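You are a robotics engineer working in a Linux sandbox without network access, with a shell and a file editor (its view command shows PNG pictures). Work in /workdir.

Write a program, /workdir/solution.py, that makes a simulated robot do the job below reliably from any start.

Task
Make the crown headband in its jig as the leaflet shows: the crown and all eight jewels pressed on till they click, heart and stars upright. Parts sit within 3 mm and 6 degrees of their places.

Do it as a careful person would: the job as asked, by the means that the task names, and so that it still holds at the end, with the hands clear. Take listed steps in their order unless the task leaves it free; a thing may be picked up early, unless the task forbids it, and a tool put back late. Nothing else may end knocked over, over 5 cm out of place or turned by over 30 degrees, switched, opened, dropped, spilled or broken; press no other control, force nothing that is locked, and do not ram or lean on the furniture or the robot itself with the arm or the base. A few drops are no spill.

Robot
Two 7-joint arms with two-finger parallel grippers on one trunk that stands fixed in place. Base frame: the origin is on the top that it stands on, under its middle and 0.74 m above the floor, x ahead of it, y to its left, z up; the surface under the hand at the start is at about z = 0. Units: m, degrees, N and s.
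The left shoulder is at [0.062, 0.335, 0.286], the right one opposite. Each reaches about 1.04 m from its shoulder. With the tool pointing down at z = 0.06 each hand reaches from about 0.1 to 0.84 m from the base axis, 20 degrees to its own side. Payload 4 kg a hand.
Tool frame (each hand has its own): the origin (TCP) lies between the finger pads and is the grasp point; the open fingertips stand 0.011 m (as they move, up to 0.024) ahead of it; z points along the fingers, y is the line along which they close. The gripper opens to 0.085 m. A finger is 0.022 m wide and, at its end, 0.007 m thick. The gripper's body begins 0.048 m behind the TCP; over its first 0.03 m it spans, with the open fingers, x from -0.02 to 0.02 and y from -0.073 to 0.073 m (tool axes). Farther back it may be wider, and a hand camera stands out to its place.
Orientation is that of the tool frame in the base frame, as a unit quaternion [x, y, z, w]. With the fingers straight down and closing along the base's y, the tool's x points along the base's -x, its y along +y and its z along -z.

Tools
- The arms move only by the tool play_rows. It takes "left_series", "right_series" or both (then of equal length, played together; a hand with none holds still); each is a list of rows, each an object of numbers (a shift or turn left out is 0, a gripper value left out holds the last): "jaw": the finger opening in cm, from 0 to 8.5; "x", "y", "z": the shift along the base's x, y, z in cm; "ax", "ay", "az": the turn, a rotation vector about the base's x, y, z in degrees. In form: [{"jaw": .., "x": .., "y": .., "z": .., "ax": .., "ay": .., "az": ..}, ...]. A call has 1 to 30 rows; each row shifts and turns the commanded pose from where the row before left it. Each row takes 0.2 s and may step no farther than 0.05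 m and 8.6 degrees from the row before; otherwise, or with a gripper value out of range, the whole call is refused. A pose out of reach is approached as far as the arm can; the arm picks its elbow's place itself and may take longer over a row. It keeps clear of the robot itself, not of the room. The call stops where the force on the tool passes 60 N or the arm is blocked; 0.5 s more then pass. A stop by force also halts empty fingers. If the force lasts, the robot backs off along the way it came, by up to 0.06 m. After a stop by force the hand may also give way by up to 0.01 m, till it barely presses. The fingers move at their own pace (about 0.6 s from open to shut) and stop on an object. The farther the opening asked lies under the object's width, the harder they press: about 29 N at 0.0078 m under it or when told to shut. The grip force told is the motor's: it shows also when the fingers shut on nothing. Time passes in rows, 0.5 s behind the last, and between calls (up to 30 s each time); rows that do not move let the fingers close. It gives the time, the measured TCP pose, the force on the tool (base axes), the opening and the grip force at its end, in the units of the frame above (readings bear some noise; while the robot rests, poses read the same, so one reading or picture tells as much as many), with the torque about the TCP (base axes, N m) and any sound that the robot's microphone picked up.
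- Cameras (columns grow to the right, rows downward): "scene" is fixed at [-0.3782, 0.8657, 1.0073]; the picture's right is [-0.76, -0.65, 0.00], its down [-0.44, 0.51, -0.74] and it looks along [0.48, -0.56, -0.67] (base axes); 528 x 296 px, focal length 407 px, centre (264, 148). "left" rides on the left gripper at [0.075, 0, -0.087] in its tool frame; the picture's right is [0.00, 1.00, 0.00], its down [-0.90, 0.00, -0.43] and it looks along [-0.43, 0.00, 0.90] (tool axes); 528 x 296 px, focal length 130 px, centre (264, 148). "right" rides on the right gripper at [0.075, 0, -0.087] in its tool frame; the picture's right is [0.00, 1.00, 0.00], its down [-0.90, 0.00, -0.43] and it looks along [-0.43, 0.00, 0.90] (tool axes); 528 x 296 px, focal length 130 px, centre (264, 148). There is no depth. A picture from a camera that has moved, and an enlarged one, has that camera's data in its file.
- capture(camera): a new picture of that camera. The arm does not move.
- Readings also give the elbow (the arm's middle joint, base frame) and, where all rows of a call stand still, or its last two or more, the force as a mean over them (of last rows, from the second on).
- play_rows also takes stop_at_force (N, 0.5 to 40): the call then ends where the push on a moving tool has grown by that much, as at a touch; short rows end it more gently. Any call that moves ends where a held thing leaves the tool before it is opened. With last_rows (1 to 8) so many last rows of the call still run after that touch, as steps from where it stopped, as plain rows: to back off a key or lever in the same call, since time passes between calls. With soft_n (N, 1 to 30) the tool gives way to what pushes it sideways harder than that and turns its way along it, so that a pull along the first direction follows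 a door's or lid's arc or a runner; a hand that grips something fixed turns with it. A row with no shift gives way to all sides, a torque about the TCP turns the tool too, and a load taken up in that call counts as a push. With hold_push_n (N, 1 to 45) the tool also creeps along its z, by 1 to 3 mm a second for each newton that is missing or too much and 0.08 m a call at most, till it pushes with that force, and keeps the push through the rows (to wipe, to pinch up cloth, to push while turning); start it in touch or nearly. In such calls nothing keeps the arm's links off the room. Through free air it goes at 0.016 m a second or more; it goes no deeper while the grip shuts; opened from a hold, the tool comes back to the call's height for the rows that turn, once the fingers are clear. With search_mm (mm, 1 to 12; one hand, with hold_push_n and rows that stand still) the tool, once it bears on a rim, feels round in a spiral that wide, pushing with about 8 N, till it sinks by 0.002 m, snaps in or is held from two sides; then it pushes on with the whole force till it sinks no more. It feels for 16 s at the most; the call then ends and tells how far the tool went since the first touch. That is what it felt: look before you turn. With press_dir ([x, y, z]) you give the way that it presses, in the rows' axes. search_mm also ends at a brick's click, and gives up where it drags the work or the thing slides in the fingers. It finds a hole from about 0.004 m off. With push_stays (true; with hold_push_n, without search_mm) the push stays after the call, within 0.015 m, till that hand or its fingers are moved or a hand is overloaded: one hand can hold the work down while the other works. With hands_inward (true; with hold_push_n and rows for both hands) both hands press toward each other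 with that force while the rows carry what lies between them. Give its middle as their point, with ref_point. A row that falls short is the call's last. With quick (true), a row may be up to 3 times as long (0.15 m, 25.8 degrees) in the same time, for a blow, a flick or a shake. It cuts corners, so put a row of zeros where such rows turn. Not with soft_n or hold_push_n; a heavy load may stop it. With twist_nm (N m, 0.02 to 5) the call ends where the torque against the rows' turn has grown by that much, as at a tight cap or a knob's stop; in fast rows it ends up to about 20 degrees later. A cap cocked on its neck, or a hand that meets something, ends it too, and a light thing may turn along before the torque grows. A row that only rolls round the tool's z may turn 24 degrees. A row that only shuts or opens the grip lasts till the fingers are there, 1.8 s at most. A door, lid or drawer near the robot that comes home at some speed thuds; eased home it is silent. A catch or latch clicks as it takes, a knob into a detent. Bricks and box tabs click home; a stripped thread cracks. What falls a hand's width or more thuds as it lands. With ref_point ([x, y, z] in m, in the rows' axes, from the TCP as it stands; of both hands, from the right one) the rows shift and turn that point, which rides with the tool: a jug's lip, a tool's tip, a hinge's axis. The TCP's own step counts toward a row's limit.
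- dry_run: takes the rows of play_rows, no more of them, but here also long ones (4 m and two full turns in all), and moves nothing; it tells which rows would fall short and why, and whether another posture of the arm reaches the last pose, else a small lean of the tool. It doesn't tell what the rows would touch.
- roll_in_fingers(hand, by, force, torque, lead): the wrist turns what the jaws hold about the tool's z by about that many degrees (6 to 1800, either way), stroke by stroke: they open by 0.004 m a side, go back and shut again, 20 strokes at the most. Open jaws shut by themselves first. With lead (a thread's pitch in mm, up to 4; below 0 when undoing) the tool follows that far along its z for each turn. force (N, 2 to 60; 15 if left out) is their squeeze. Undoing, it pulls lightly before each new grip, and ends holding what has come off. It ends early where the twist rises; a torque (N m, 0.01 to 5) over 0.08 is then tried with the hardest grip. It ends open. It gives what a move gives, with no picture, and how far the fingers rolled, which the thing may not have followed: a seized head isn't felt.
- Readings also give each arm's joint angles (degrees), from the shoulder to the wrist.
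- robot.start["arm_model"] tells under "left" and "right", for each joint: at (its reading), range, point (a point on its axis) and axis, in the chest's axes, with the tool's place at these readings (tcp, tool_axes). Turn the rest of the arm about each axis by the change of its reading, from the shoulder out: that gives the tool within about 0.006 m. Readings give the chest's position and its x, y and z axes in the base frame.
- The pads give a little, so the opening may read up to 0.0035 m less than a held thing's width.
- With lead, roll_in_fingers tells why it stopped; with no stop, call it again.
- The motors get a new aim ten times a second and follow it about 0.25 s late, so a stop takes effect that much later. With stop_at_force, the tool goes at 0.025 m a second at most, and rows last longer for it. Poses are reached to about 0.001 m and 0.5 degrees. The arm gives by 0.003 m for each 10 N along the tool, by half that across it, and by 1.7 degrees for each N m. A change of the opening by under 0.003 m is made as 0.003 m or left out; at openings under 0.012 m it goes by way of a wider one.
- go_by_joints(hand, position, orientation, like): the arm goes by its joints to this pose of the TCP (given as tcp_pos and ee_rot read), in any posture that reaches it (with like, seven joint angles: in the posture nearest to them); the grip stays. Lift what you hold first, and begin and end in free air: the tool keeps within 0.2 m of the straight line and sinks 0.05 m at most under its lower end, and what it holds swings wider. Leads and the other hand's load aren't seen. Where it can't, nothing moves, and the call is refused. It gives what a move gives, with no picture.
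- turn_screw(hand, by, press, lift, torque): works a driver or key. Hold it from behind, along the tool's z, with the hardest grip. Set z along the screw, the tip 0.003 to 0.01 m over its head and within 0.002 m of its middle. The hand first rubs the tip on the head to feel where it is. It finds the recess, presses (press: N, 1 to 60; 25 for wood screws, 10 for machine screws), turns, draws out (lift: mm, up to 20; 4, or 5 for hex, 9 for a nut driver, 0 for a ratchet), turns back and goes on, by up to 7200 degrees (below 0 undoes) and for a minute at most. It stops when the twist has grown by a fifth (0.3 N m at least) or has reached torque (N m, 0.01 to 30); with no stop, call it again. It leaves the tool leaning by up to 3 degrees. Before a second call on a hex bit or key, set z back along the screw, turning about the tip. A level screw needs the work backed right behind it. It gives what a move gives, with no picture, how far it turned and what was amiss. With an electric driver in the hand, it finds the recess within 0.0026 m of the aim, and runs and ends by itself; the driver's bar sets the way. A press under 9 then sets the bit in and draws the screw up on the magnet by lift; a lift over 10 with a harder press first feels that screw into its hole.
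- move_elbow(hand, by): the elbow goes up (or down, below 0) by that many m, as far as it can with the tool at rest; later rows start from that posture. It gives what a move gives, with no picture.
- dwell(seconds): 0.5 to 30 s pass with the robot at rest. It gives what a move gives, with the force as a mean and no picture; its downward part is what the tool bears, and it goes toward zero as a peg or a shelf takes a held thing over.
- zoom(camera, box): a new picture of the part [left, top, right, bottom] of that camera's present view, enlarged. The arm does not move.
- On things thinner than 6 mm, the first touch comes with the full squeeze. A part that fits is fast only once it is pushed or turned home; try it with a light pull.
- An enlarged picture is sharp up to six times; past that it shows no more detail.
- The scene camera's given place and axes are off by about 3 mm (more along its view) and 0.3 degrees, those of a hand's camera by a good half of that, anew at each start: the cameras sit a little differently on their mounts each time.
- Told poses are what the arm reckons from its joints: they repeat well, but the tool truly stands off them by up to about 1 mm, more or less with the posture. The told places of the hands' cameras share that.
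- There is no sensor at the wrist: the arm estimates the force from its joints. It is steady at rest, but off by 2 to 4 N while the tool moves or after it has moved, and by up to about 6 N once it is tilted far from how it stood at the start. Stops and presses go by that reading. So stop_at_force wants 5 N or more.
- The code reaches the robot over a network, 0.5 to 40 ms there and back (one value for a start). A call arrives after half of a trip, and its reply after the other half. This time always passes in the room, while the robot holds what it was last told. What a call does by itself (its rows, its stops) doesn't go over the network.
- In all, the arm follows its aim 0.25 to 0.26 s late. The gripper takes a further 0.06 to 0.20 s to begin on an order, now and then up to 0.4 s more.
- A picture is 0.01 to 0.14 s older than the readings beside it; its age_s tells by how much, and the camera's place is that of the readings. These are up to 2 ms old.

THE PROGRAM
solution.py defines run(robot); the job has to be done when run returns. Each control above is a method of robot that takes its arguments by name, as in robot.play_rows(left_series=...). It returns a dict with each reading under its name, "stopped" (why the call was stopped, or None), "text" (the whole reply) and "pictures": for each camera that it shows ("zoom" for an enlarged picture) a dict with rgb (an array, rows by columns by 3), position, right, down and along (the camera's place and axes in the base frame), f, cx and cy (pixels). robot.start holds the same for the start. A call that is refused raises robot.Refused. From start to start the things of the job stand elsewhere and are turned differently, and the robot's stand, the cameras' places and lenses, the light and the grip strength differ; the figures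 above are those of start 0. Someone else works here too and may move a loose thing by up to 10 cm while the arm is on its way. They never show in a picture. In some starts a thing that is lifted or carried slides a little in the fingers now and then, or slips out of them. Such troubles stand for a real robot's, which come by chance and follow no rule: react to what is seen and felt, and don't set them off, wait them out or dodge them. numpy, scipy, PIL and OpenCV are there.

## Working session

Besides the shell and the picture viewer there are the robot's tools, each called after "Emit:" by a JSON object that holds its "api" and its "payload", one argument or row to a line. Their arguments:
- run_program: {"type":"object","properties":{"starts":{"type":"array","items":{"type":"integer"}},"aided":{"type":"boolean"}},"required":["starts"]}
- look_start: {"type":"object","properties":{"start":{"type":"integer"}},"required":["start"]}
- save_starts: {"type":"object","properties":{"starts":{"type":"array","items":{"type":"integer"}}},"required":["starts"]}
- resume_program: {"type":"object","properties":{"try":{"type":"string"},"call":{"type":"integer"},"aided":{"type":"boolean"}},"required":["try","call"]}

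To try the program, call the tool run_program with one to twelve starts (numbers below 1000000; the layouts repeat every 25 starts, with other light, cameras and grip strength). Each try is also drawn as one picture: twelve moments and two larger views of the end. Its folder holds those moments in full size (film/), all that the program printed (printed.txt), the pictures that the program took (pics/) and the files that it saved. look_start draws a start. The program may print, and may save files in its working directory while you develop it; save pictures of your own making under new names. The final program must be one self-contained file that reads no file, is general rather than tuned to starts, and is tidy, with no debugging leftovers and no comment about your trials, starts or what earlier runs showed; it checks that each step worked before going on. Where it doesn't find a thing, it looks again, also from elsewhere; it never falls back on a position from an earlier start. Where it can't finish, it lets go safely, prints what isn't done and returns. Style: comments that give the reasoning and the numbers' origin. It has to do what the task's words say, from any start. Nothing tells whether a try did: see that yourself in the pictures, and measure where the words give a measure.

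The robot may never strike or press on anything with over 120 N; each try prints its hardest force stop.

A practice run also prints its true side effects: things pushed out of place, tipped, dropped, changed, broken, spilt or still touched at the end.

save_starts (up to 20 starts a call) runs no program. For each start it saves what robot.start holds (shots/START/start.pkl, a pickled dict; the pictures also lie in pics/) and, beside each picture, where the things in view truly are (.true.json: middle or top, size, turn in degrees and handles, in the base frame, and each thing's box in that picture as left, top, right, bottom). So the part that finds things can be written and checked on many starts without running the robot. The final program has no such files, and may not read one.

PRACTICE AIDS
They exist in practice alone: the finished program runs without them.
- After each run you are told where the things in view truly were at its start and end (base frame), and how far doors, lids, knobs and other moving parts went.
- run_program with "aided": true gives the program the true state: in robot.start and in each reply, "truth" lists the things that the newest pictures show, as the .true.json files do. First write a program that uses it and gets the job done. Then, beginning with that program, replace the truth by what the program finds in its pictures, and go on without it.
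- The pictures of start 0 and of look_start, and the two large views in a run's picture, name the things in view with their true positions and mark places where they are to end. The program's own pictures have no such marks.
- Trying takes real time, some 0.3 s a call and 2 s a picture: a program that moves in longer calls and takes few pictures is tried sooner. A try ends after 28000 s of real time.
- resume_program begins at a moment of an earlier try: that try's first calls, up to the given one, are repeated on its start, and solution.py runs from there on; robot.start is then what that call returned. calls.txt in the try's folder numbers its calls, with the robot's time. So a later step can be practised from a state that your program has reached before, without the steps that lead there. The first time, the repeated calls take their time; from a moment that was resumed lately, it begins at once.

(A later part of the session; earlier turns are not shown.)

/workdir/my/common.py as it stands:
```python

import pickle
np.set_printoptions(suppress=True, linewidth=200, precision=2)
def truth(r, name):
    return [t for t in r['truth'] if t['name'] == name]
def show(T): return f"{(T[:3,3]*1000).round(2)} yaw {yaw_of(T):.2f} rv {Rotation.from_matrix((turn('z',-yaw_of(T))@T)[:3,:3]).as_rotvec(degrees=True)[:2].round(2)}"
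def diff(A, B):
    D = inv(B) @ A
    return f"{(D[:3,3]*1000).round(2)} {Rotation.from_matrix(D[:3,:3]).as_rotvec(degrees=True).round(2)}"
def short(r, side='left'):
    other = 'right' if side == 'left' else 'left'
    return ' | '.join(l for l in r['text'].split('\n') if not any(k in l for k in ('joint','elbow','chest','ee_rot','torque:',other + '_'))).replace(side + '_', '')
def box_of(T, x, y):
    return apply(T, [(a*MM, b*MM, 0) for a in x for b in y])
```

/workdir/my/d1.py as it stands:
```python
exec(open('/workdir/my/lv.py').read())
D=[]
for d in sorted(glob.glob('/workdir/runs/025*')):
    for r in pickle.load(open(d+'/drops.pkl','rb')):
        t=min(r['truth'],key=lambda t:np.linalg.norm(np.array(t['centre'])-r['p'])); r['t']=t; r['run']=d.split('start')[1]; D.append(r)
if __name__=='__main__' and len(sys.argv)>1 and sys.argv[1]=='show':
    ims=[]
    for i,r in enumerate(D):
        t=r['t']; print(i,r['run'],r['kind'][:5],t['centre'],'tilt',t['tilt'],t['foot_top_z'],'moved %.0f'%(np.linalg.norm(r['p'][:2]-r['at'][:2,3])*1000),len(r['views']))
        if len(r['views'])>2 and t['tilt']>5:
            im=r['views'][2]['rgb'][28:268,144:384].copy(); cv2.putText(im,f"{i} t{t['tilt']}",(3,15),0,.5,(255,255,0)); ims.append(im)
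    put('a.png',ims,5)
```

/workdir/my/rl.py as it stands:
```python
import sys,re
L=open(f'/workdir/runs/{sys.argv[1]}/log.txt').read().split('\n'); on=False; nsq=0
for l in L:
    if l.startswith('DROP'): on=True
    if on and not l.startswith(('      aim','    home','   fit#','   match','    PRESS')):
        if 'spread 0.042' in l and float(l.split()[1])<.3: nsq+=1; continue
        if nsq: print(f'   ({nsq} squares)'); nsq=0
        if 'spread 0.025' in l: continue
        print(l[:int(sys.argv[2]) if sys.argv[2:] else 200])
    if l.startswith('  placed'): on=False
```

Emit:
{"api": "run_program", "payload": {
  "starts": [1,16,23,12],
  "aided": true
}}

```text
start 1: the program ran to its end; ended at 715 s after 591 calls; force stops 0; side effects: none; picture: runs/029_start1/film.png
truly, at the start (base frame, m): gold crown middle [0.161, -0.157, 0.008], turned 65.0 degrees; red heart jewel middle [0.414, -0.499, 0.01], turned -49.0 degrees; blue star jewel middle [0.449, -0.435, 0.01], turned -60.0 degrees; blue star jewel middle [0.382, -0.56, 0.01], turned -94.0 degrees; green round jewel middle [0.352, -0.464, 0.01], turned -74.0 degrees; pink round jewel middle [0.428, -0.546, 0.01], turned -65.0 degrees; purple round jewel middle [0.462, -0.484, 0.01], turned -74.0 degrees; pink round jewel middle [0.366, -0.512, 0.01], turned -54.0 degrees; green round jewel middle [0.476, -0.532, 0.01], turned -74.0 degrees; leaflet middle [0.544, -0.16, 0.133], turned -57.0 degrees; jewel tray middle [0.414, -0.498, 0.005], turned -74.0 degrees; pink headband middle [0.246, -0.32, 0.016], turned -45.0 degrees
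truly, at the end (base frame, m): gold crown middle [0.302, -0.265, 0.023], turned -45.0 degrees; red heart jewel middle [0.294, -0.272, 0.033], turned -44.0 degrees; blue star jewel middle [0.449, -0.435, 0.01], turned -60.0 degrees; blue star jewel middle [0.243, -0.343, 0.024], turned -126.0 degrees; green round jewel middle [0.352, -0.464, 0.01], turned -74.0 degrees; pink round jewel middle [0.428, -0.546, 0.01], turned -65.0 degrees; purple round jewel middle [0.462, -0.484, 0.01], turned -74.0 degrees; pink round jewel middle [0.366, -0.512, 0.01], turned -54.0 degrees; green round jewel middle [0.476, -0.532, 0.01], turned -74.0 degrees; pink headband middle [0.245, -0.32, 0.016], turned -45.0 degrees; jewel tray middle [0.414, -0.498, 0.005], turned -74.0 degrees; leaflet middle [0.544, -0.16, 0.133], turned -57.0 degrees
Trouble: something is in the way of the hand at the crown
Trouble: the hand was stopped on its way
Trouble: the fingers did not close on the fallen blue star
Trouble: the fallen blue star was not made out
Trouble: the fallen blue star was not made out
Trouble: the fallen blue star was not made out
Trouble: the fallen blue star was not made out
Trouble: the fallen blue star was not made out
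Trouble: the fallen blue star was not made out
Trouble: it found no way there; nothing moved
Trouble: the fallen blue star was not made out
Trouble: the fallen blue star was not made out
Trouble: the fallen blue star was not made out
Not done: blue star, blue star, purple round jewel, pink round jewel, pink round jewel, green round jewel, green round jewel

start 16: the program ran to its end; ended at 1739 s after 1476 calls; force stops 0; side effects: none; picture: runs/029_start16/film.png
truly, at the start (base frame, m): gold crown middle [0.233, 0.253, 0.007], turned 8.0 degrees; red heart jewel middle [0.158, -0.125, 0.01], turned -67.0 degrees; blue star jewel middle [0.212, -0.077, 0.01], turned -78.0 degrees; blue star jewel middle [0.108, -0.173, 0.01], turned -112.0 degrees; purple round jewel middle [0.209, -0.127, 0.01], turned -92.0 degrees; pink round jewel middle [0.109, -0.123, 0.01], turned -72.0 degrees; green round jewel middle [0.207, -0.177, 0.01], turned -92.0 degrees; leaflet middle [0.468, 0.145, 0.133], turned -78.0 degrees; pink headband middle [0.148, 0.1, 0.016], turned -90.0 degrees; jewel tray middle [0.159, -0.125, 0.005], turned -92.0 degrees
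truly, at the end (base frame, m): gold crown middle [0.226, 0.105, 0.023], turned -87.0 degrees; red heart jewel middle [0.215, 0.104, 0.033], turned -87.0 degrees; blue star jewel middle [0.21, 0.074, 0.033], turned -92.0 degrees; blue star jewel middle [0.206, 0.133, 0.033], turned -160.0 degrees; green round jewel middle [0.233, 0.045, 0.033], turned 165.0 degrees; pink round jewel middle [0.246, 0.138, 0.033], turned -51.0 degrees; purple round jewel middle [0.261, 0.106, 0.033], turned 56.0 degrees; pink round jewel middle [0.25, 0.074, 0.033], turned -161.0 degrees; green round jewel middle [0.227, 0.165, 0.033], turned -51.0 degrees; pink headband middle [0.147, 0.101, 0.016], turned -87.0 degrees; jewel tray middle [0.159, -0.134, 0.005], turned -94.0 degrees; leaflet middle [0.468, 0.145, 0.133], turned -78.0 degrees
Trouble: the hand was stopped on its way
Trouble: the hand was stopped on its way
Trouble: the hand was stopped on its way
Trouble: the hand was stopped on its way
Trouble: the hand was stopped on its way
Trouble: the hand was stopped on its way
Trouble: the fallen green round jewel was not made out
Trouble: no clear way for the right arm
Trouble: no clear way for the left arm
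Trouble: no clear way for the left arm
Trouble: the fallen green round jewel was not made out
Trouble: the fallen green round jewel was not made out
Trouble: no clear way for the left arm
The crown and all eight jewels have clicked into their places.

start 23: the program ran to its end; ended at 928 s after 801 calls; force stops 0; side effects: none; picture: runs/029_start23/film.png
truly, at the start (base frame, m): gold crown middle [0.177, -0.107, 0.007], turned 50.0 degrees; red heart jewel middle [0.337, -0.495, 0.01], turned 6.0 degrees; blue star jewel middle [0.306, -0.43, 0.01], turned -5.0 degrees; blue star jewel middle [0.369, -0.557, 0.01], turned -39.0 degrees; green round jewel middle [0.273, -0.525, 0.01], turned -19.0 degrees; pink round jewel middle [0.384, -0.51, 0.01], turned -10.0 degrees; purple round jewel middle [0.353, -0.447, 0.01], turned -19.0 degrees; pink round jewel middle [0.321, -0.541, 0.01], turned 1.0 degrees; green round jewel middle [0.4, -0.463, 0.01], turned -19.0 degrees; leaflet middle [0.494, -0.12, 0.133], turned -53.0 degrees; jewel tray middle [0.337, -0.494, 0.005], turned -19.0 degrees
truly, at the end (base frame, m): gold crown middle [0.267, -0.229, 0.023], turned -45.0 degrees; red heart jewel middle [0.26, -0.236, 0.033], turned -45.0 degrees; blue star jewel middle [0.274, -0.263, 0.033], turned 98.0 degrees; blue star jewel middle [0.232, -0.22, 0.033], turned 26.0 degrees; green round jewel middle [0.313, -0.268, 0.033], turned 26.0 degrees; pink round jewel middle [0.26, -0.19, 0.033], turned 64.0 degrees; purple round jewel middle [0.292, -0.204, 0.033], turned 31.0 degrees; pink round jewel middle [0.306, -0.235, 0.033], turned 63.0 degrees; green round jewel middle [0.228, -0.183, 0.033], turned 99.0 degrees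; pink headband middle [0.211, -0.284, 0.016], turned -45.0 degrees; leaflet middle [0.494, -0.12, 0.133], turned -53.0 degrees; jewel tray middle [0.355, -0.505, 0.005], turned -18.0 degrees
Trouble: the hand was stopped on its way
Trouble: the hand was stopped on its way
Trouble: the hand was stopped on its way
Trouble: it found no way there; nothing moved
Trouble: the hand was stopped on its way
Trouble: the hand was stopped on its way
The crown and all eight jewels have clicked into their places.

start 12: the program ran to its end; ended at 502 s after 260 calls; force stops 0; side effects: none; picture: runs/029_start12/film.png
truly, at the start (base frame, m): gold crown middle [0.139, -0.175, 0.013], turned -141.0 degrees; red heart jewel middle [0.387, -0.5, 0.01], turned -41.0 degrees; blue star jewel middle [0.414, -0.432, 0.01], turned -52.0 degrees; blue star jewel middle [0.364, -0.565, 0.01], turned -86.0 degrees; green round jewel middle [0.322, -0.474, 0.01], turned -66.0 degrees; pink round jewel middle [0.409, -0.545, 0.01], turned -57.0 degrees; purple round jewel middle [0.433, -0.479, 0.01], turned -66.0 degrees; pink round jewel middle [0.342, -0.52, 0.01], turned -46.0 degrees; green round jewel middle [0.454, -0.524, 0.01], turned -66.0 degrees; leaflet middle [0.487, -0.059, 0.133], turned -37.0 degrees; jewel tray middle [0.388, -0.499, 0.005], turned -66.0 degrees
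truly, at the end (base frame, m): gold crown middle [0.301, -0.264, 0.023], turned -45.0 degrees; blue star jewel middle [0.414, -0.432, 0.01], turned -52.0 degrees; blue star jewel middle [0.364, -0.565, 0.01], turned -86.0 degrees; green round jewel middle [0.322, -0.474, 0.01], turned -66.0 degrees; pink round jewel middle [0.409, -0.545, 0.01], turned -57.0 degrees; purple round jewel middle [0.433, -0.479, 0.01], turned -66.0 degrees; pink round jewel middle [0.342, -0.52, 0.01], turned -46.0 degrees; green round jewel middle [0.454, -0.524, 0.01], turned -66.0 degrees; pink headband middle [0.245, -0.32, 0.016], turned -45.0 degrees; leaflet middle [0.487, -0.059, 0.133], turned -37.0 degrees
Trouble: the hand was stopped on its way
Trouble: no red heart is to be seen
Trouble: no red heart is to be seen
Not done: red heart, blue star, blue star, purple round jewel, pink round jewel, pink round jewel, green round jewel, green round jewel
```

```bash
cd /workdir && for k in 1 12; do echo "=== $k"; python3 my/rl.py 029_start$k 190 | cut -c1-190 | head -120; done; cat my/d5.py
```

```text
=== 1
DROP at [ 314.7 -388.1   86.5] yaw -58.2 tilt 30.9 [((0.372, -0.342, 0.008), 90), ((0.449, -0.435, 0.01), 0)]
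 TROUBLE place Trouble('the hand was stopped on its way') t=160.0
  let go
   (4 squares)
   solid#37 0.33 [ 299.4 -380.6   12.3] tilt 90 spread 0.042
   solid#39 0.16 [ 302.8 -404.8   12.3] tilt 90 spread 0.007
   (8 squares)
   solid#48 0.49 [ 373.9 -343.2   12.3] tilt 90 spread 0.042
   solid#50 0.46 [ 374.3 -342.4   12.3] tilt 90 spread 0.007
== blue star t=195.9 [ 374.3 -342.4   12.3] yaw -80.0 tilt 90.0 TILT 90
  way#51 room 18 None
  TRUTH before [((0.372, -0.342, 0.008), 90), ((0.449, -0.435, 0.01), 0)]
  tipping right w 21.5 take [ 369.4 -343.3   27.9] yaw 10.0 tilt 0.0 down [ 241.3 -326.9   34.5] yaw -0.0 tilt 30.0
   solid#53 0.46 [ 375.3 -342.7   12.3] tilt 90 spread 0.007
   touch True tips 11.9 F 8.1
 TROUBLE tip_up Trouble('the fingers did not close on the fallen blue star') t=216.9
  TRUTH after [((0.372, -0.342, 0.009), 90), ((0.449, -0.435, 0.01), 0)]
  let go
   solid#54 0.55 [ 375.6 -342.5   12.3] tilt 90 spread 0.042
   solid#56 0.50 [ 375.2 -342.5   12.3] tilt 90 spread 0.007
== blue star t=227.9 [ 375.2 -342.5   12.3] yaw -80.0 tilt 90.0 TILT 90
  way#57 room 24 [  4. -14.]
   touch True tips 20.6 F 2.0
  dragged t=257.9
  TRUTH after drag [((0.374, -0.352, 0.01), 90), ((0.449, -0.435, 0.01), 0)]
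   solid#58 0.49 [ 377.2 -353.3   12.3] tilt 90 spread 0.042
   solid#60 0.52 [ 377.2 -353.3   12.3] tilt 90 spread 0.007
== blue star t=263.7 [ 377.2 -353.3   12.3] yaw -80.0 tilt 90.0 TILT 90
  TRUTH before [((0.374, -0.352, 0.01), 90), ((0.449, -0.435, 0.01), 0)]
  tipping right w 21.5 take [ 372.3 -354.2   27.9] yaw 10.0 tilt 0.0 down [ 240.8 -325.2   34.5] yaw 30.0 tilt 30.0
   solid#62 0.52 [ 377.7 -353.6   12.3] tilt 90 spread 0.007
   touch True tips 0.3 F 7.4
   touch True tips 18.1 F 6.9
  tipped part [ 376.4 -353.8    9.4] yaw -170.0 tilt 0.0 held 21.7 t=303.0
  TRUTH after [((0.215, -0.339, 0.024), 180), ((0.449, -0.435, 0.01), 0)]
   (1 squares)
   solid#64 0.68 [ 214.9 -339.8   12.3] tilt 180 spread 0.042
   solid#66 0.66 [ 216.5 -337.8   12.3] tilt 180 spread 0.007
== blue star t=323.1 [ 216.5 -337.8   12.3] yaw 12.0 tilt 0.0 TILT 180
  way#67 room 24 [13.  8.]
   touch True tips 31.1 F 5.8
  dragged t=350.1
  TRUTH after drag [((0.227, -0.332, 0.024), 180), ((0.449, -0.435, 0.01), 0)]
   solid#68 0.77 [ 227.2 -331.5   12.3] tilt 180 spread 0.042
   solid#70 0.66 [ 228.4 -330.3   12.3] tilt 180 spread 0.007
== blue star t=355.1 [ 228.4 -330.3   12.3] yaw 12.0 tilt 0.0 TILT 180
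  TRUTH before [((0.227, -0.332, 0.024), 180), ((0.449, -0.435, 0.01), 0)]
  tipping left w 20.4 take [ 230.8 -318.2   31.6] yaw 84.0 tilt 30.0 down [ 404.1 -482.    17. ] yaw -60.0 tilt 58.0
   solid#72 0.26 [ 225.5 -351.    12.3] tilt 0 spread 0.007
 TROUBLE tip_up Trouble('the fallen blue star was not made out') t=364.7
  TRUTH after [((0.227, -0.332, 0.024), 180), ((0.449, -0.435, 0.01), 0)]
  let go
   (2 squares)
   solid#75 0.75 [ 225.8 -331.9   12.3] tilt 180 spread 0.042
   solid#77 0.67 [ 228.6 -330.3   12.3] tilt 180 spread 0.007
== blue star t=380.8 [ 228.6 -330.3   12.3] yaw 12.0 tilt 0.0 TILT 180
  way#78 room 24 None
  TRUTH before [((0.227, -0.332, 0.024), 180), ((0.449, -0.435, 0.01), 0)]
  tipping left w 20.4 take [ 221.6 -320.2   31.6] yaw 120.0 tilt 30.0 down [ 420.3 -479.9   17. ] yaw -105.0 tilt 58.0
   solid#80 0.30 [ 236.8 -348.8   12.3] tilt 0 spread 0.007
 TROUBLE tip_up Trouble('the fallen blue star was not made out') t=390.8
  TRUTH after [((0.227, -0.332, 0.024), 180), ((0.449, -0.435, 0.01), 0)]
  let go
   (4 squares)
   solid#85 0.68 [ 228.3 -331.8   12.3] tilt 180 spread 0.042
   solid#87 0.56 [ 229.6 -330.3   12.3] tilt 180 spread 0.007
== blue star t=406.4 [ 229.6 -330.3   12.3] yaw 12.0 tilt 0.0 TILT 180
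  way#88 room 24 [ 17. -10.]
   touch True tips 30.8 F 4.9
  dragged t=431.4
  TRUTH after drag [((0.243, -0.341, 0.024), 180), ((0.449, -0.435, 0.01), 0)]
   solid#89 0.81 [ 245.3 -341.3   12.3] tilt 180 spread 0.042
   solid#91 0.55 [ 245.6 -339.2   12.3] tilt 180 spread 0.007
== blue star t=436.4 [ 245.6 -339.2   12.3] yaw 12.0 tilt 0.0 TILT 180
  TRUTH before [((0.243, -0.341, 0.024), 180), ((0.449, -0.435, 0.01), 0)]
  tipping right w 20.4 take [ 250.9 -350.4   31.6] yaw -60.0 tilt 30.0 down [ 415.5 -516.6   17. ] yaw 90.0 tilt 58.0
   solid#93 0.32 [ 235.4 -327.9   12.3] tilt 0 spread 0.007
 TROUBLE tip_up Trouble('the fallen blue star was not made out') t=445.1
  TRUTH after [((0.243, -0.341, 0.024), 180), ((0.449, -0.435, 0.01), 0)]
  let go
   (4 squares)
   solid#98 0.72 [ 244.  -344.9   12.3] tilt 180 spread 0.042
   solid#100 0.72 [ 246.4 -343.1   12.3] tilt 180 spread 0.007
== blue star t=464.6 [ 246.4 -343.1   12.3] yaw 12.0 tilt 0.0 TILT 180
  way#101 room 24 None
  TRUTH before [((0.243, -0.341, 0.024), 180), ((0.449, -0.435, 0.01), 0)]
  tipping right w 20.4 take [ 258.1 -347.2   31.6] yaw -24.0 tilt 30.0 down [ 374.  -577.1   16.7] yaw 75.0 tilt 58.0
   solid#103 0.28 [ 228.5 -334.2   12.3] tilt 0 spread 0.007
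 TROUBLE tip_up Trouble('the fallen blue star was not made out') t=475.6
  TRUTH after [((0.243, -0.341, 0.024), 180), ((0.449, -0.435, 0.01), 0)]
  let go
   (3 squares)
   solid#107 0.76 [ 244.4 -344.5   12.3] tilt 180 spread 0.042
   solid#109 0.71 [ 246.5 -343.4   12.3] tilt 180 spread 0.007
== blue star t=493.6 [ 246.5 -343.4   12.3] yaw 12.0 tilt 0.0 TILT 180
  way#110 room 24 None
  TRUTH before [((0.243, -0.341, 0.024), 180), ((0.449, -0.435, 0.01), 0)]
  tipping right w 20.4 take [ 258.7 -341.9   31.6] yaw 12.0 tilt 30.0 down [ 395.7 -548.9   16.7] yaw -150.0 tilt 58.0
   solid#112 0.34 [ 228.  -344.9   12.3] tilt 0 spread 0.007
 TROUBLE tip_up Trouble('the fallen blue star was not made out') t=504.1
  TRUTH after [((0.243, -0.341, 0.024), 180), ((0.449, -0.435, 0.01), 0)]
  let go
   (3 squares)
   solid#116 0.76 [ 243.9 -344.6   12.3] tilt 180 spread 0.042
   solid#118 0.72 [ 246.5 -343.3   12.3] tilt 180 spread 0.007
== blue star t=521.9 [ 246.5 -343.3   12.3] yaw 12.0 tilt 0.0 TILT 180
  way#119 room 24 None
  TRUTH before [((0.243, -0.341, 0.024), 180), ((0.449, -0.435, 0.01), 0)]
  tipping left w 20.4 take [ 248.9 -331.2   31.6] yaw 84.0 tilt 30.0 down [ 365.8 -546.7   16.7] yaw -45.0 tilt 58.0
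   solid#121 0.26 [ 241.6 -358.9   12.3] tilt 0 spread 0.007
 TROUBLE tip_up Trouble('the fallen blue star was not made out') t=540.2
  TRUTH after [((0.243, -0.341, 0.024), 180), ((0.449, -0.435, 0.01), 0)]
  let go
   (2 squares)
   solid#124 0.81 [ 243.3 -341.9   12.3] tilt 180 spread 0.042
   solid#126 0.68 [ 242.3 -340.4   12.3] tilt 180 spread 0.007
== blue star t=553.6 [ 242.3 -340.4   12.3] yaw 12.0 tilt 0.0 TILT 180
  way#127 room 24 None
  TRUTH before [((0.243, -0.341, 0.024), 180), ((0.449, -0.435, 0.01), 0)]
  tipping right w 20.4 take [ 241.5 -357.9   27.3] yaw 84.0 tilt 58.0 down [ 415.5 -483.4   22.1] yaw 90.0 tilt 30.0
=== 12
DROP at [ 311.3 -305.7   82.3] yaw -40.8 tilt 28.2 [((0.297, -0.305, 0.033), 0)]
 TROUBLE place Trouble('the hand was stopped on its way') t=115.8
  let go
   (3 squares)
   solid#21 0.41 [ 293.9 -304.4   12.3] tilt 0 spread 0.042
   solid#23 0.34 [ 299.1 -303.2   12.3] tilt 0 spread 0.007
   (17 squares)
   solid#42 0.29 [ 309.1 -316.7   12.3] tilt 90 spread 0.007
== red heart t=304.8 None 
  let go
   solid#43 0.33 [ 164.6 -257.4   12.3] tilt 0 spread 0.042
   solid#45 0.32 [ 167.8 -263.9   12.3] tilt 0 spread 0.007
   solid#46 0.38 [ 296.5 -302.9   12.3] tilt 0 spread 0.042
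   solid#48 0.32 [ 298.9 -303.7   12.3] tilt 0 spread 0.007
   (16 squares)
   solid#65 0.35 [ 420.2 -127.1   12.3] tilt 90 spread 0.042
   solid#67 0.14 [ 404.1 -126.2   12.3] tilt 180 spread 0.007
   (2 squares)
   solid#71 0.29 [ 308.4 -317.1   12.3] tilt 90 spread 0.007
== red heart t=498.6 None 
  let go

exec(open('/workdir/my/lv.py').read())
K={k.name:k for k in JEWELS}
F=pickle.load(open(f'/workdir/runs/{sys.argv[1]}/fits.pkl','rb')); ims=[]
for i in map(int,sys.argv[2:]):
    who,name,vs,guess,spread,a,T,s=F[i]; v=mk(vs[-1]); im=v.rgb.clip(0,255).astype(np.uint8).copy()
    if who=='solid':
        so=K[name].solid; pts=so.points[np.max(np.dot(so.faces,unit(apply(inv(T),v.eye))),axis=0)>0.1][::2]
    else: pts=(K.get(name) or CROWN).outline.points[::2]
    for p in v.project(apply(T,pts)): cv2.circle(im,(int(round((p[0]-.5)*16)),int(round((p[1]-.5)*16))),8,(255,255,0),-1,cv2.LINE_AA,4)
    im=im[:,84:444].copy(); cv2.putText(im,f'{i} {s:.2f} t{tilt_of(T):.0f}',(3,15),0,.5,(255,255,0)); ims.append(im)
put('a.png',ims,3)
```

```bash
cd /workdir && python3 my/d5.py 029_start1 50 53 62 66 71 72 79 80 93; cp pics/a.png pics/b.png 2>/dev/null || ls pics | head; python3 my/d5.py 029_start12 21 23 42 46 48 71; grep -n "def put" -A6 my/lv.py
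```

```text
23:def put(name,ims,cols):
24-    h=max(i.shape[0] for i in ims); w=max(i.shape[1] for i in ims)
25-    M=np.zeros((h*((len(ims)+cols-1)//cols),w*cols,3),np.uint8)
26-    for k,i in enumerate(ims): M[h*(k//cols):h*(k//cols)+i.shape[0],w*(k%cols):w*(k%cols)+i.shape[1]]=i
27-    Image.fromarray(M).save('/workdir/pics/'+name)
28-def draw(v,T,outline,col=(0,255,0)):
29-    im=v.rgb.clip(0,255).astype(np.uint8).copy()
```

View /workdir/pics/b.png

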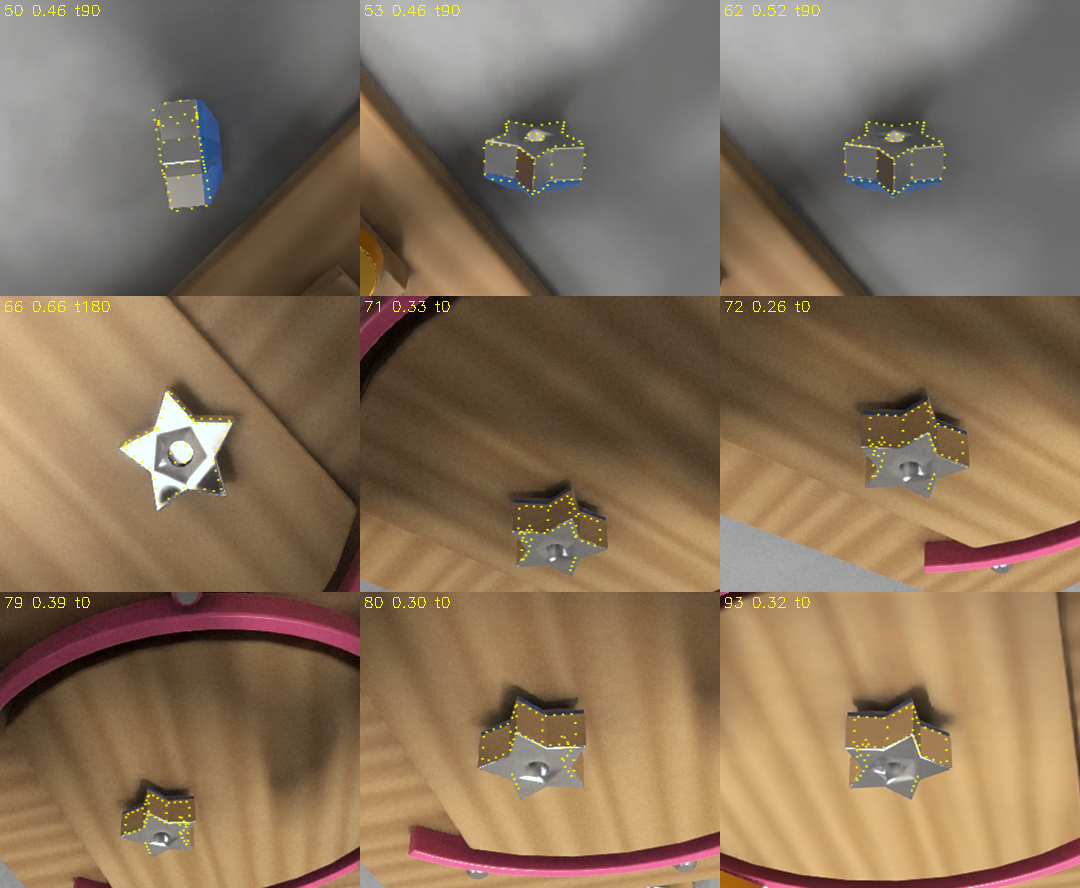

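View /workdir/pics/a.png

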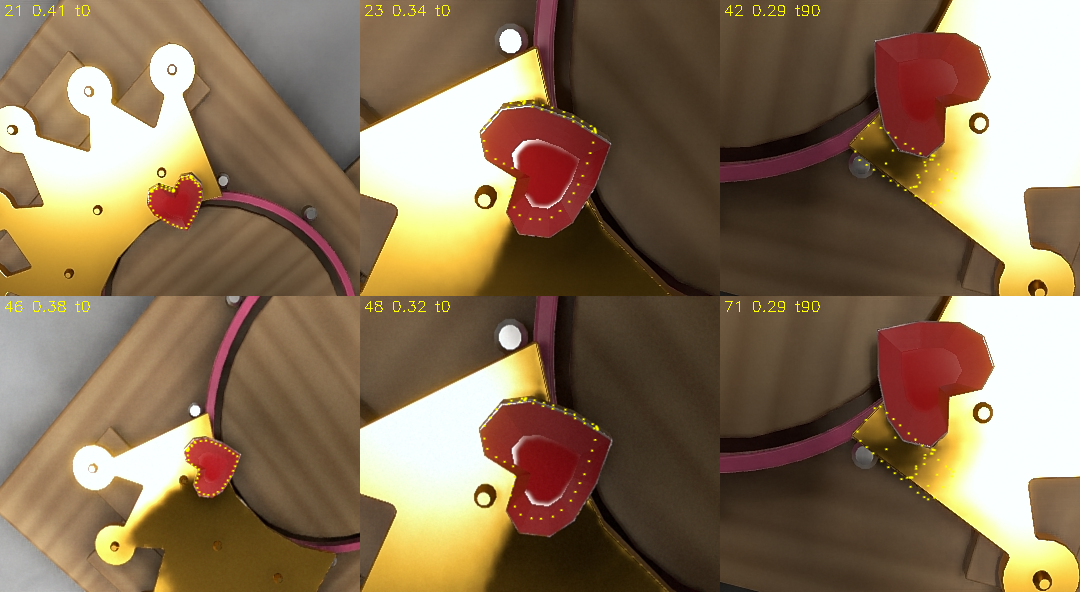

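```bash
cd /workdir && for k in 16 23; do echo "=== $k"; python3 my/rl.py 029_start$k 150 | grep -v "spread 0.042\|squares)\|TRUTH before\|let go\|   plan\|  plan\|picked\|felt" | sed 's/  */ /g' | head -150; done
```

```text
=== 16
DROP at [191.2 -2.9 87.1] yaw -68.0 tilt 24.8 [((0.165, -0.008, 0.008), 90)]
 TROUBLE place Trouble('the hand was stopped on its way') t=110.8
 solid#23 0.56 [161.6 -7.3 12.3] tilt 90 spread 0.007
== red heart t=141.0 [161.6 -7.3 12.3] yaw 110.0 tilt 90.0 TILT 90
 way#24 room 20 [24. -6.]
 touch True tips 22.0 F 2.9
 dragged t=174.2
 TRUTH after drag [((0.179, -0.004, 0.006), 180)]
 solid#27 0.80 [178.7 -2.2 12.3] tilt 180 spread 0.007
== red heart t=183.3 [178.7 -2.2 12.3] yaw 156.0 tilt 0.0 TILT 180
 tipping left w 21.6 take [183.7 -13.5 31.5] yaw -75.0 tilt 30.0 down [ 177.1 -120.5 17.1] yaw -165.0 tilt 58.0
 solid#29 0.52 [180.2 -6. 12.3] tilt 180 spread 0.007
 touch True tips 0.5 F 7.2
 touch True tips 8.1 F 3.1
 tipped part [179. -1.9 8.3] yaw 105.0 tilt 0.0 held 22.1 t=241.2
 TRUTH after [((0.159, -0.13, 0.015), 90)]
 solid#36 0.51 [ 159.9 -125.6 12.3] tilt 90 spread 0.007
== red heart t=268.7 [ 159.9 -125.6 12.3] yaw 110.0 tilt 90.0 TILT 90
 way#37 room 20 [14. 14.]
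 touch True tips 25.6 F 4.9
 dragged t=299.6
 TRUTH after drag [((0.16, -0.13, 0.015), 90)]
 solid#40 0.51 [ 160.9 -126.2 12.3] tilt 90 spread 0.007
== red heart t=308.2 [ 160.9 -126.2 12.3] yaw 110.0 tilt 90.0 TILT 90
 tipping left w 22.4 take [ 156.5 -128.5 24.9] yaw -160.0 tilt 0.0 down [ 166. -126.3 15. ] yaw 165.0 tilt 58.0
 solid#42 0.60 [ 162.6 -128.1 12.3] tilt 90 spread 0.007
 touch True tips 4.3 F 5.0
 touch True tips 4.8 F 3.9
 tipped part [ 160.5 -128.8 16.5] yaw 20.0 tilt 0.0 held 24.3 t=357.2
 TRUTH after [((0.159, -0.125, 0.01), 0)]
 solid#48 0.75 [ 157.1 -124.4 12.3] tilt 0 spread 0.007
== red heart t=379.0 [ 157.1 -124.4 12.3] yaw 72.0 tilt 0.0 TILT 0
 way#49 room 20 None
 touch True tips 4.5 F 7.6
 placed t=423.1
DROP at [205.4 -58.1 86.3] yaw -78.7 tilt 25.1 [((0.196, -0.049, 0.014), 26), ((0.208, 0.129, 0.033), 0)]
 TROUBLE place Trouble('the hand was stopped on its way') t=480.7
 solid#83 0.72 [194. -48.8 12.3] tilt 0 spread 0.007
== blue star t=492.3 [194. -48.8 12.3] yaw 60.0 tilt 0.0 TILT 0
 way#84 room 18 [ -0. -20.]
 touch True tips 21.1 F 6.7
 dragged t=522.2
 TRUTH after drag [((0.198, -0.063, 0.013), 22), ((0.208, 0.129, 0.033), 0)]
 solid#87 0.68 [195.7 -63.7 12.3] tilt 0 spread 0.007
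== blue star t=527.5 [195.7 -63.7 12.3] yaw 66.0 tilt 0.0 TILT 0
 touch True tips 9.0 F 11.8
 placed t=642.6
DROP at [246.1 6.7 89.1] yaw -112.5 tilt 24.9 [((0.26, -0.027, 0.007), 90)]
 TROUBLE place Trouble('the hand was stopped on its way') t=668.0
 solid#121 0.25 [ 90.7 -56.8 12.3] tilt 180 spread 0.007
 solid#124 0.55 [259.6 -27.9 12.3] tilt 90 spread 0.007
== purple round jewel t=687.4 [259.6 -27.9 12.3] yaw -130.0 tilt 90.0 TILT 90
 way#125 room 15 None
 tipping right w 15.4 take [256.8 -25.6 32.2] yaw -40.0 tilt 30.0 down [203.1 -62.3 17.3] yaw 120.0 tilt 30.0
 solid#127 0.58 [261.9 -28.3 12.3] tilt 90 spread 0.007
 touch True tips 0.1 F 8.9
 touch True tips 9.0 F 7.7
 tipped part [261.6 -28.1 7.4] yaw 140.0 tilt 0.0 held 15.7 t=743.2
 TRUTH after [((0.204, -0.071, 0.01), 0)]
 solid#130 0.86 [205. -70.8 12.3] tilt 0 spread 0.007
== purple round jewel t=749.8 [205. -70.8 12.3] yaw 18.0 tilt 0.0 TILT 0
 way#131 room 15 [ -3. -10.]
 touch True tips 15.8 F 4.7
 dragged t=782.2
 TRUTH after drag [((0.202, -0.08, 0.01), 0)]
 solid#134 0.84 [202.6 -79.7 12.3] tilt 0 spread 0.007
== purple round jewel t=788.5 [202.6 -79.7 12.3] yaw 18.0 tilt 0.0 TILT 0
 touch True tips 4.3 F 6.9
 placed t=822.2
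DROP at [198.6 -11.9 82.8] yaw -67.2 tilt 25.0 [((0.11, -0.133, 0.01), 0), ((0.193, -0.043, 0.006), 0)]
 TROUBLE place Trouble('the hand was stopped on its way') t=843.9
 solid#159 0.76 [193. -43.3 12.3] tilt 0 spread 0.007
== pink round jewel t=858.1 [193. -43.3 12.3] yaw 24.0 tilt 0.0 TILT 0
 way#160 room 15 [ 0. 15.]
 touch True tips 12.0 F 3.9
 dragged t=893.6
 TRUTH after drag [((0.11, -0.133, 0.01), 0), ((0.193, -0.029, 0.006), 0)]
 solid#163 0.77 [193.1 -29.4 12.3] tilt 0 spread 0.007
== pink round jewel t=899.3 [193.1 -29.4 12.3] yaw 24.0 tilt 0.0 TILT 0
 touch True tips 0.4 F 9.8
 placed t=929.5
DROP at [216.2 29.2 80.6] yaw -164.3 tilt 25.0 [((0.247, 0.138, 0.033), 0), ((0.294, -0.03, 0.006), 0)]
 TROUBLE place Trouble('the hand was stopped on its way') t=1016.8
 solid#214 0.78 [293.6 -30.3 12.3] tilt 0 spread 0.007
== pink round jewel t=1038.6 [293.6 -30.3 12.3] yaw 30.0 tilt 0.0 TILT 0
 way#215 room 21 None
 touch True tips 0.4 F 8.3
 placed t=1066.4
DROP at [135.3 -25.6 85.8] yaw -40.2 tilt 27.8 [((0.084, 0.029, 0.018), 180)]
 TROUBLE place Trouble('the hand was stopped on its way') t=1090.4
 solid#237 0.78 [83.9 30.4 12.3] tilt 180 spread 0.007
== green round jewel t=1102.7 [83.9 30.4 12.3] yaw 30.0 tilt 0.0 TILT 180
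 way#238 room 15 None
 tipping left w 14.6 take [96.1 33. 31.7] yaw 12.0 tilt 30.0 down [ 160. -166.7 17.2] yaw -105.0 tilt 58.0
 solid#240 0.35 [74.4 27.5 12.3] tilt 0 spread 0.007
 TROUBLE tip_up Trouble('the fallen green round jewel was not made out') t=1110.0
 TRUTH after [((0.084, 0.029, 0.018), 180)]
 solid#247 0.22 [238.1 -66.9 12.3] tilt 141 spread 0.007
 solid#252 0.27 [191.9 64.5 12.3] tilt 90 spread 0.007
 solid#260 0.86 [ 204.9 -187.6 12.3] tilt 0 spread 0.007
== green round jewel t=1152.2 [ 204.9 -187.6 12.3] yaw 12.0 tilt 0.0 TILT 0
 way#261 room 21 None
 touch True tips 4.4 F 3.3
 placed t=1183.9
=== 23
DROP at [ 314.4 -433.1 90.3] yaw 57.3 tilt 30.9 [((0.333, -0.462, 0.01), 180)]
 TROUBLE place Trouble('the hand was stopped on its way') t=107.3
 solid#24 0.76 [ 334.7 -461.3 12.3] tilt 180 spread 0.007
== red heart t=139.4 [ 334.7 -461.3 12.3] yaw 108.0 tilt 0.0 TILT 180
 way#25 room 20 [-17. -10.]
 touch True tips 15.8 F 3.7
 dragged t=175.3
 TRUTH after drag [((0.316, -0.471, 0.01), 180)]
 solid#28 0.75 [ 316.9 -470.7 12.3] tilt 180 spread 0.007
== red heart t=185.0 [ 316.9 -470.7 12.3] yaw 108.0 tilt 0.0 TILT 180
 tipping left w 21.1 take [ 310.4 -454.4 27.3] yaw -72.0 tilt 58.0 down [ 213.9 -283.4 35.9] yaw 45.0 tilt 30.0
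 solid#30 0.54 [ 316.6 -469.9 12.3] tilt 180 spread 0.007
 touch True tips 4.2 F 3.2
 !! swing 225.5 [0.3292, -0.3979, 0.0836] ['stopped (left hand): the held thing left the tool; the commanded pose is now the measured one']
 TROUBLE tip_up Trouble('the hand was stopped on its way') t=226.2
 TRUTH after [((0.311, -0.459, 0.01), 0)]
 solid#40 0.79 [ 312.4 -458.9 12.3] tilt 0 spread 0.007
== red heart t=276.3 [ 312.4 -458.9 12.3] yaw -72.0 tilt 0.0 TILT 0
 way#41 room 26 [ -0. -15.]
 touch True tips 15.8 F 5.4
 dragged t=312.4
 TRUTH after drag [((0.31, -0.472, 0.01), 0)]
 solid#46 0.75 [ 311.9 -472.4 12.3] tilt 0 spread 0.007
== red heart t=329.3 [ 311.9 -472.4 12.3] yaw -72.0 tilt 0.0 TILT 0
 touch True tips 4.2 F 6.6
 placed t=364.3
DROP at [ 298.8 -346.1 83.3] yaw -77.1 tilt 31.1 [((0.329, -0.38, 0.006), 0)]
 TROUBLE place Trouble('the hand was stopped on its way') t=430.0
 solid#99 0.63 [ 330.8 -380.6 12.3] tilt 0 spread 0.007
== blue star t=480.3 [ 330.8 -380.6 12.3] yaw 48.0 tilt 0.0 TILT 0
 way#100 room 18 [ 0. 10.]
 touch True tips 11.9 F 5.2
 dragged t=515.3
 TRUTH after drag [((0.233, -0.219, 0.033), 0), ((0.329, -0.371, 0.006), 0)]
 solid#103 0.60 [ 330.5 -371.4 12.3] tilt 0 spread 0.007
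== blue star t=521.2 [ 330.5 -371.4 12.3] yaw 48.0 tilt 0.0 TILT 0
 touch True tips 0.1 F 9.9
 placed t=550.8
DROP at [ 289.5 -349.4 81.8] yaw -36.0 tilt 31.1 [((0.272, -0.525, 0.01), 0), ((0.302, -0.344, 0.006), 0)]
 TROUBLE place Trouble('the hand was stopped on its way') t=683.8
 solid#161 0.65 [ 302.7 -343. 12.3] tilt 0 spread 0.007
== green round jewel t=702.4 [ 302.7 -343. 12.3] yaw 6.0 tilt 0.0 TILT 0
 way#162 room 15 None
 touch True tips -0.0 F 7.5
 placed t=736.6
DROP at [ 287.7 -478.8 88.1] yaw -69.1 tilt 24.7 [((0.228, -0.184, 0.033), 0), ((0.236, -0.394, 0.007), 90)]
 TROUBLE place Trouble('the hand was stopped on its way') t=814.6
 solid#198 0.58 [ 237.4 -395. 12.3] tilt 90 spread 0.007
== green round jewel t=830.1 [ 237.4 -395. 12.3] yaw -130.0 tilt 90.0 TILT 90
 way#199 room 21 [ 11. -11.]
 touch True tips 12.1 F 8.0
 dragged t=869.8
 TRUTH after drag [((0.228, -0.184, 0.033), 0), ((0.245, -0.402, 0.006), 0)]
 solid#205 0.74 [ 244.9 -402.2 12.3] tilt 0 spread 0.007
== green round jewel t=885.7 [ 244.9 -402.2 12.3] yaw 24.0 tilt 0.0 TILT 0
 touch True tips 0.1 F 10.7
 placed t=923.0
```

```bash
cd /workdir && cat my/d4.py; sed -n 1,22p my/lv.py
```

```text
exec(open('/workdir/my/d1.py').read().split("if __name__")[0])
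import time
K={k.name:k for k in JEWELS}
def full(d):
    return View(dict(rgb=d['rgb'],f=d['f'],cx=d['centre'][0],cy=d['centre'][1]),d['frame'],np.ones(3,np.float32),d['tool'],d['opening'])
def dr(v,k,T):
    s=k.solid; shown=np.max(np.dot(s.faces,unit(apply(inv(T),v.eye))),axis=0)>0.1; im=v.rgb.clip(0,255).astype(np.uint8).copy()
    for p in v.project(apply(T,s.points[shown])): cv2.circle(im,(int(round((p[0]-.5)*16)),int(round((p[1]-.5)*16))),8,(255,255,0),-1,cv2.LINE_AA,4)
    return im
if __name__=='__main__':
  ims=[]
  for i,r in enumerate(D):
    if not r['views']: continue
    t=r['t']; k=K[r['kind']]; line=f"{i} {r['kind'][:4]} t{t['tilt']:3.0f} z{r['p'][2]*1000:.0f}"
    for j in (0,1,2):
        if j>=len(r['views']): continue
        v=full(r['views'][j]); t0=time.time()
        s,T=match_solid(v,k,shift(*r['p'][:2],k.rest_z),0.025 if j==0 else 0.008)
        tl=tilt_of(T); T=at_height(T,r['p'][2],v)
        line+=f" | {s:.2f} t{tl:3.0f}{' ' if abs(tl-t['tilt'])<5 else 'X'} err {((T[:2,3]-r['p'][:2])*1000).round(0)} {time.time()-t0:.1f}s"
    print(line)
import glob,pickle,sys
exec(''.join(open(f).read() for f in sorted(glob.glob('/workdir/src/p[1234]*.py'))))
exec(open('/workdir/my/common.py').read())
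from PIL import Image
def mk(d):
    v=View.__new__(View); v.__dict__.update(d); v.rgb=v.rgb.astype(np.float32); return v
def rect(v,T,w,h,res,grid=10,marks=None):
    nx,ny=int(w/res),int(h/res)
    X,Y=np.meshgrid((np.arange(nx)+.5-nx/2)*res,-(np.arange(ny)+.5-ny/2)*res)
    P=apply(T,np.dstack([X,Y,0*X])*MM)
    uv=(v.project(P)-.5).astype(np.float32)
    im=cv2.remap(v.rgb,uv[...,0],uv[...,1],cv2.INTER_CUBIC).clip(0,255).astype(np.uint8)
    if grid:
        ov=im.copy()
        for k in range(-30,31):
            x=int(round(nx/2+k*grid/res)); y=int(round(ny/2-k*grid/res))
            cv2.line(ov,(x,0),(x,ny),(0,255,255),1); cv2.line(ov,(0,y),(nx,y),(0,255,255),1)
            cv2.putText(ov,str(k*grid),(x+1,10),0,0.35,(255,255,255)); cv2.putText(ov,str(k*grid),(0,y-1),0,0.35,(255,255,255))
        im=cv2.addWeighted(im,0.7,ov,0.3,0)
    if marks is not None:
        for p in marks: cv2.circle(im,(int(round((nx/2+p[0]/res-.5)*16)),int(round((ny/2-p[1]/res-.5)*16))),12,(0,255,0),-1,cv2.LINE_AA,4)
    return im
```

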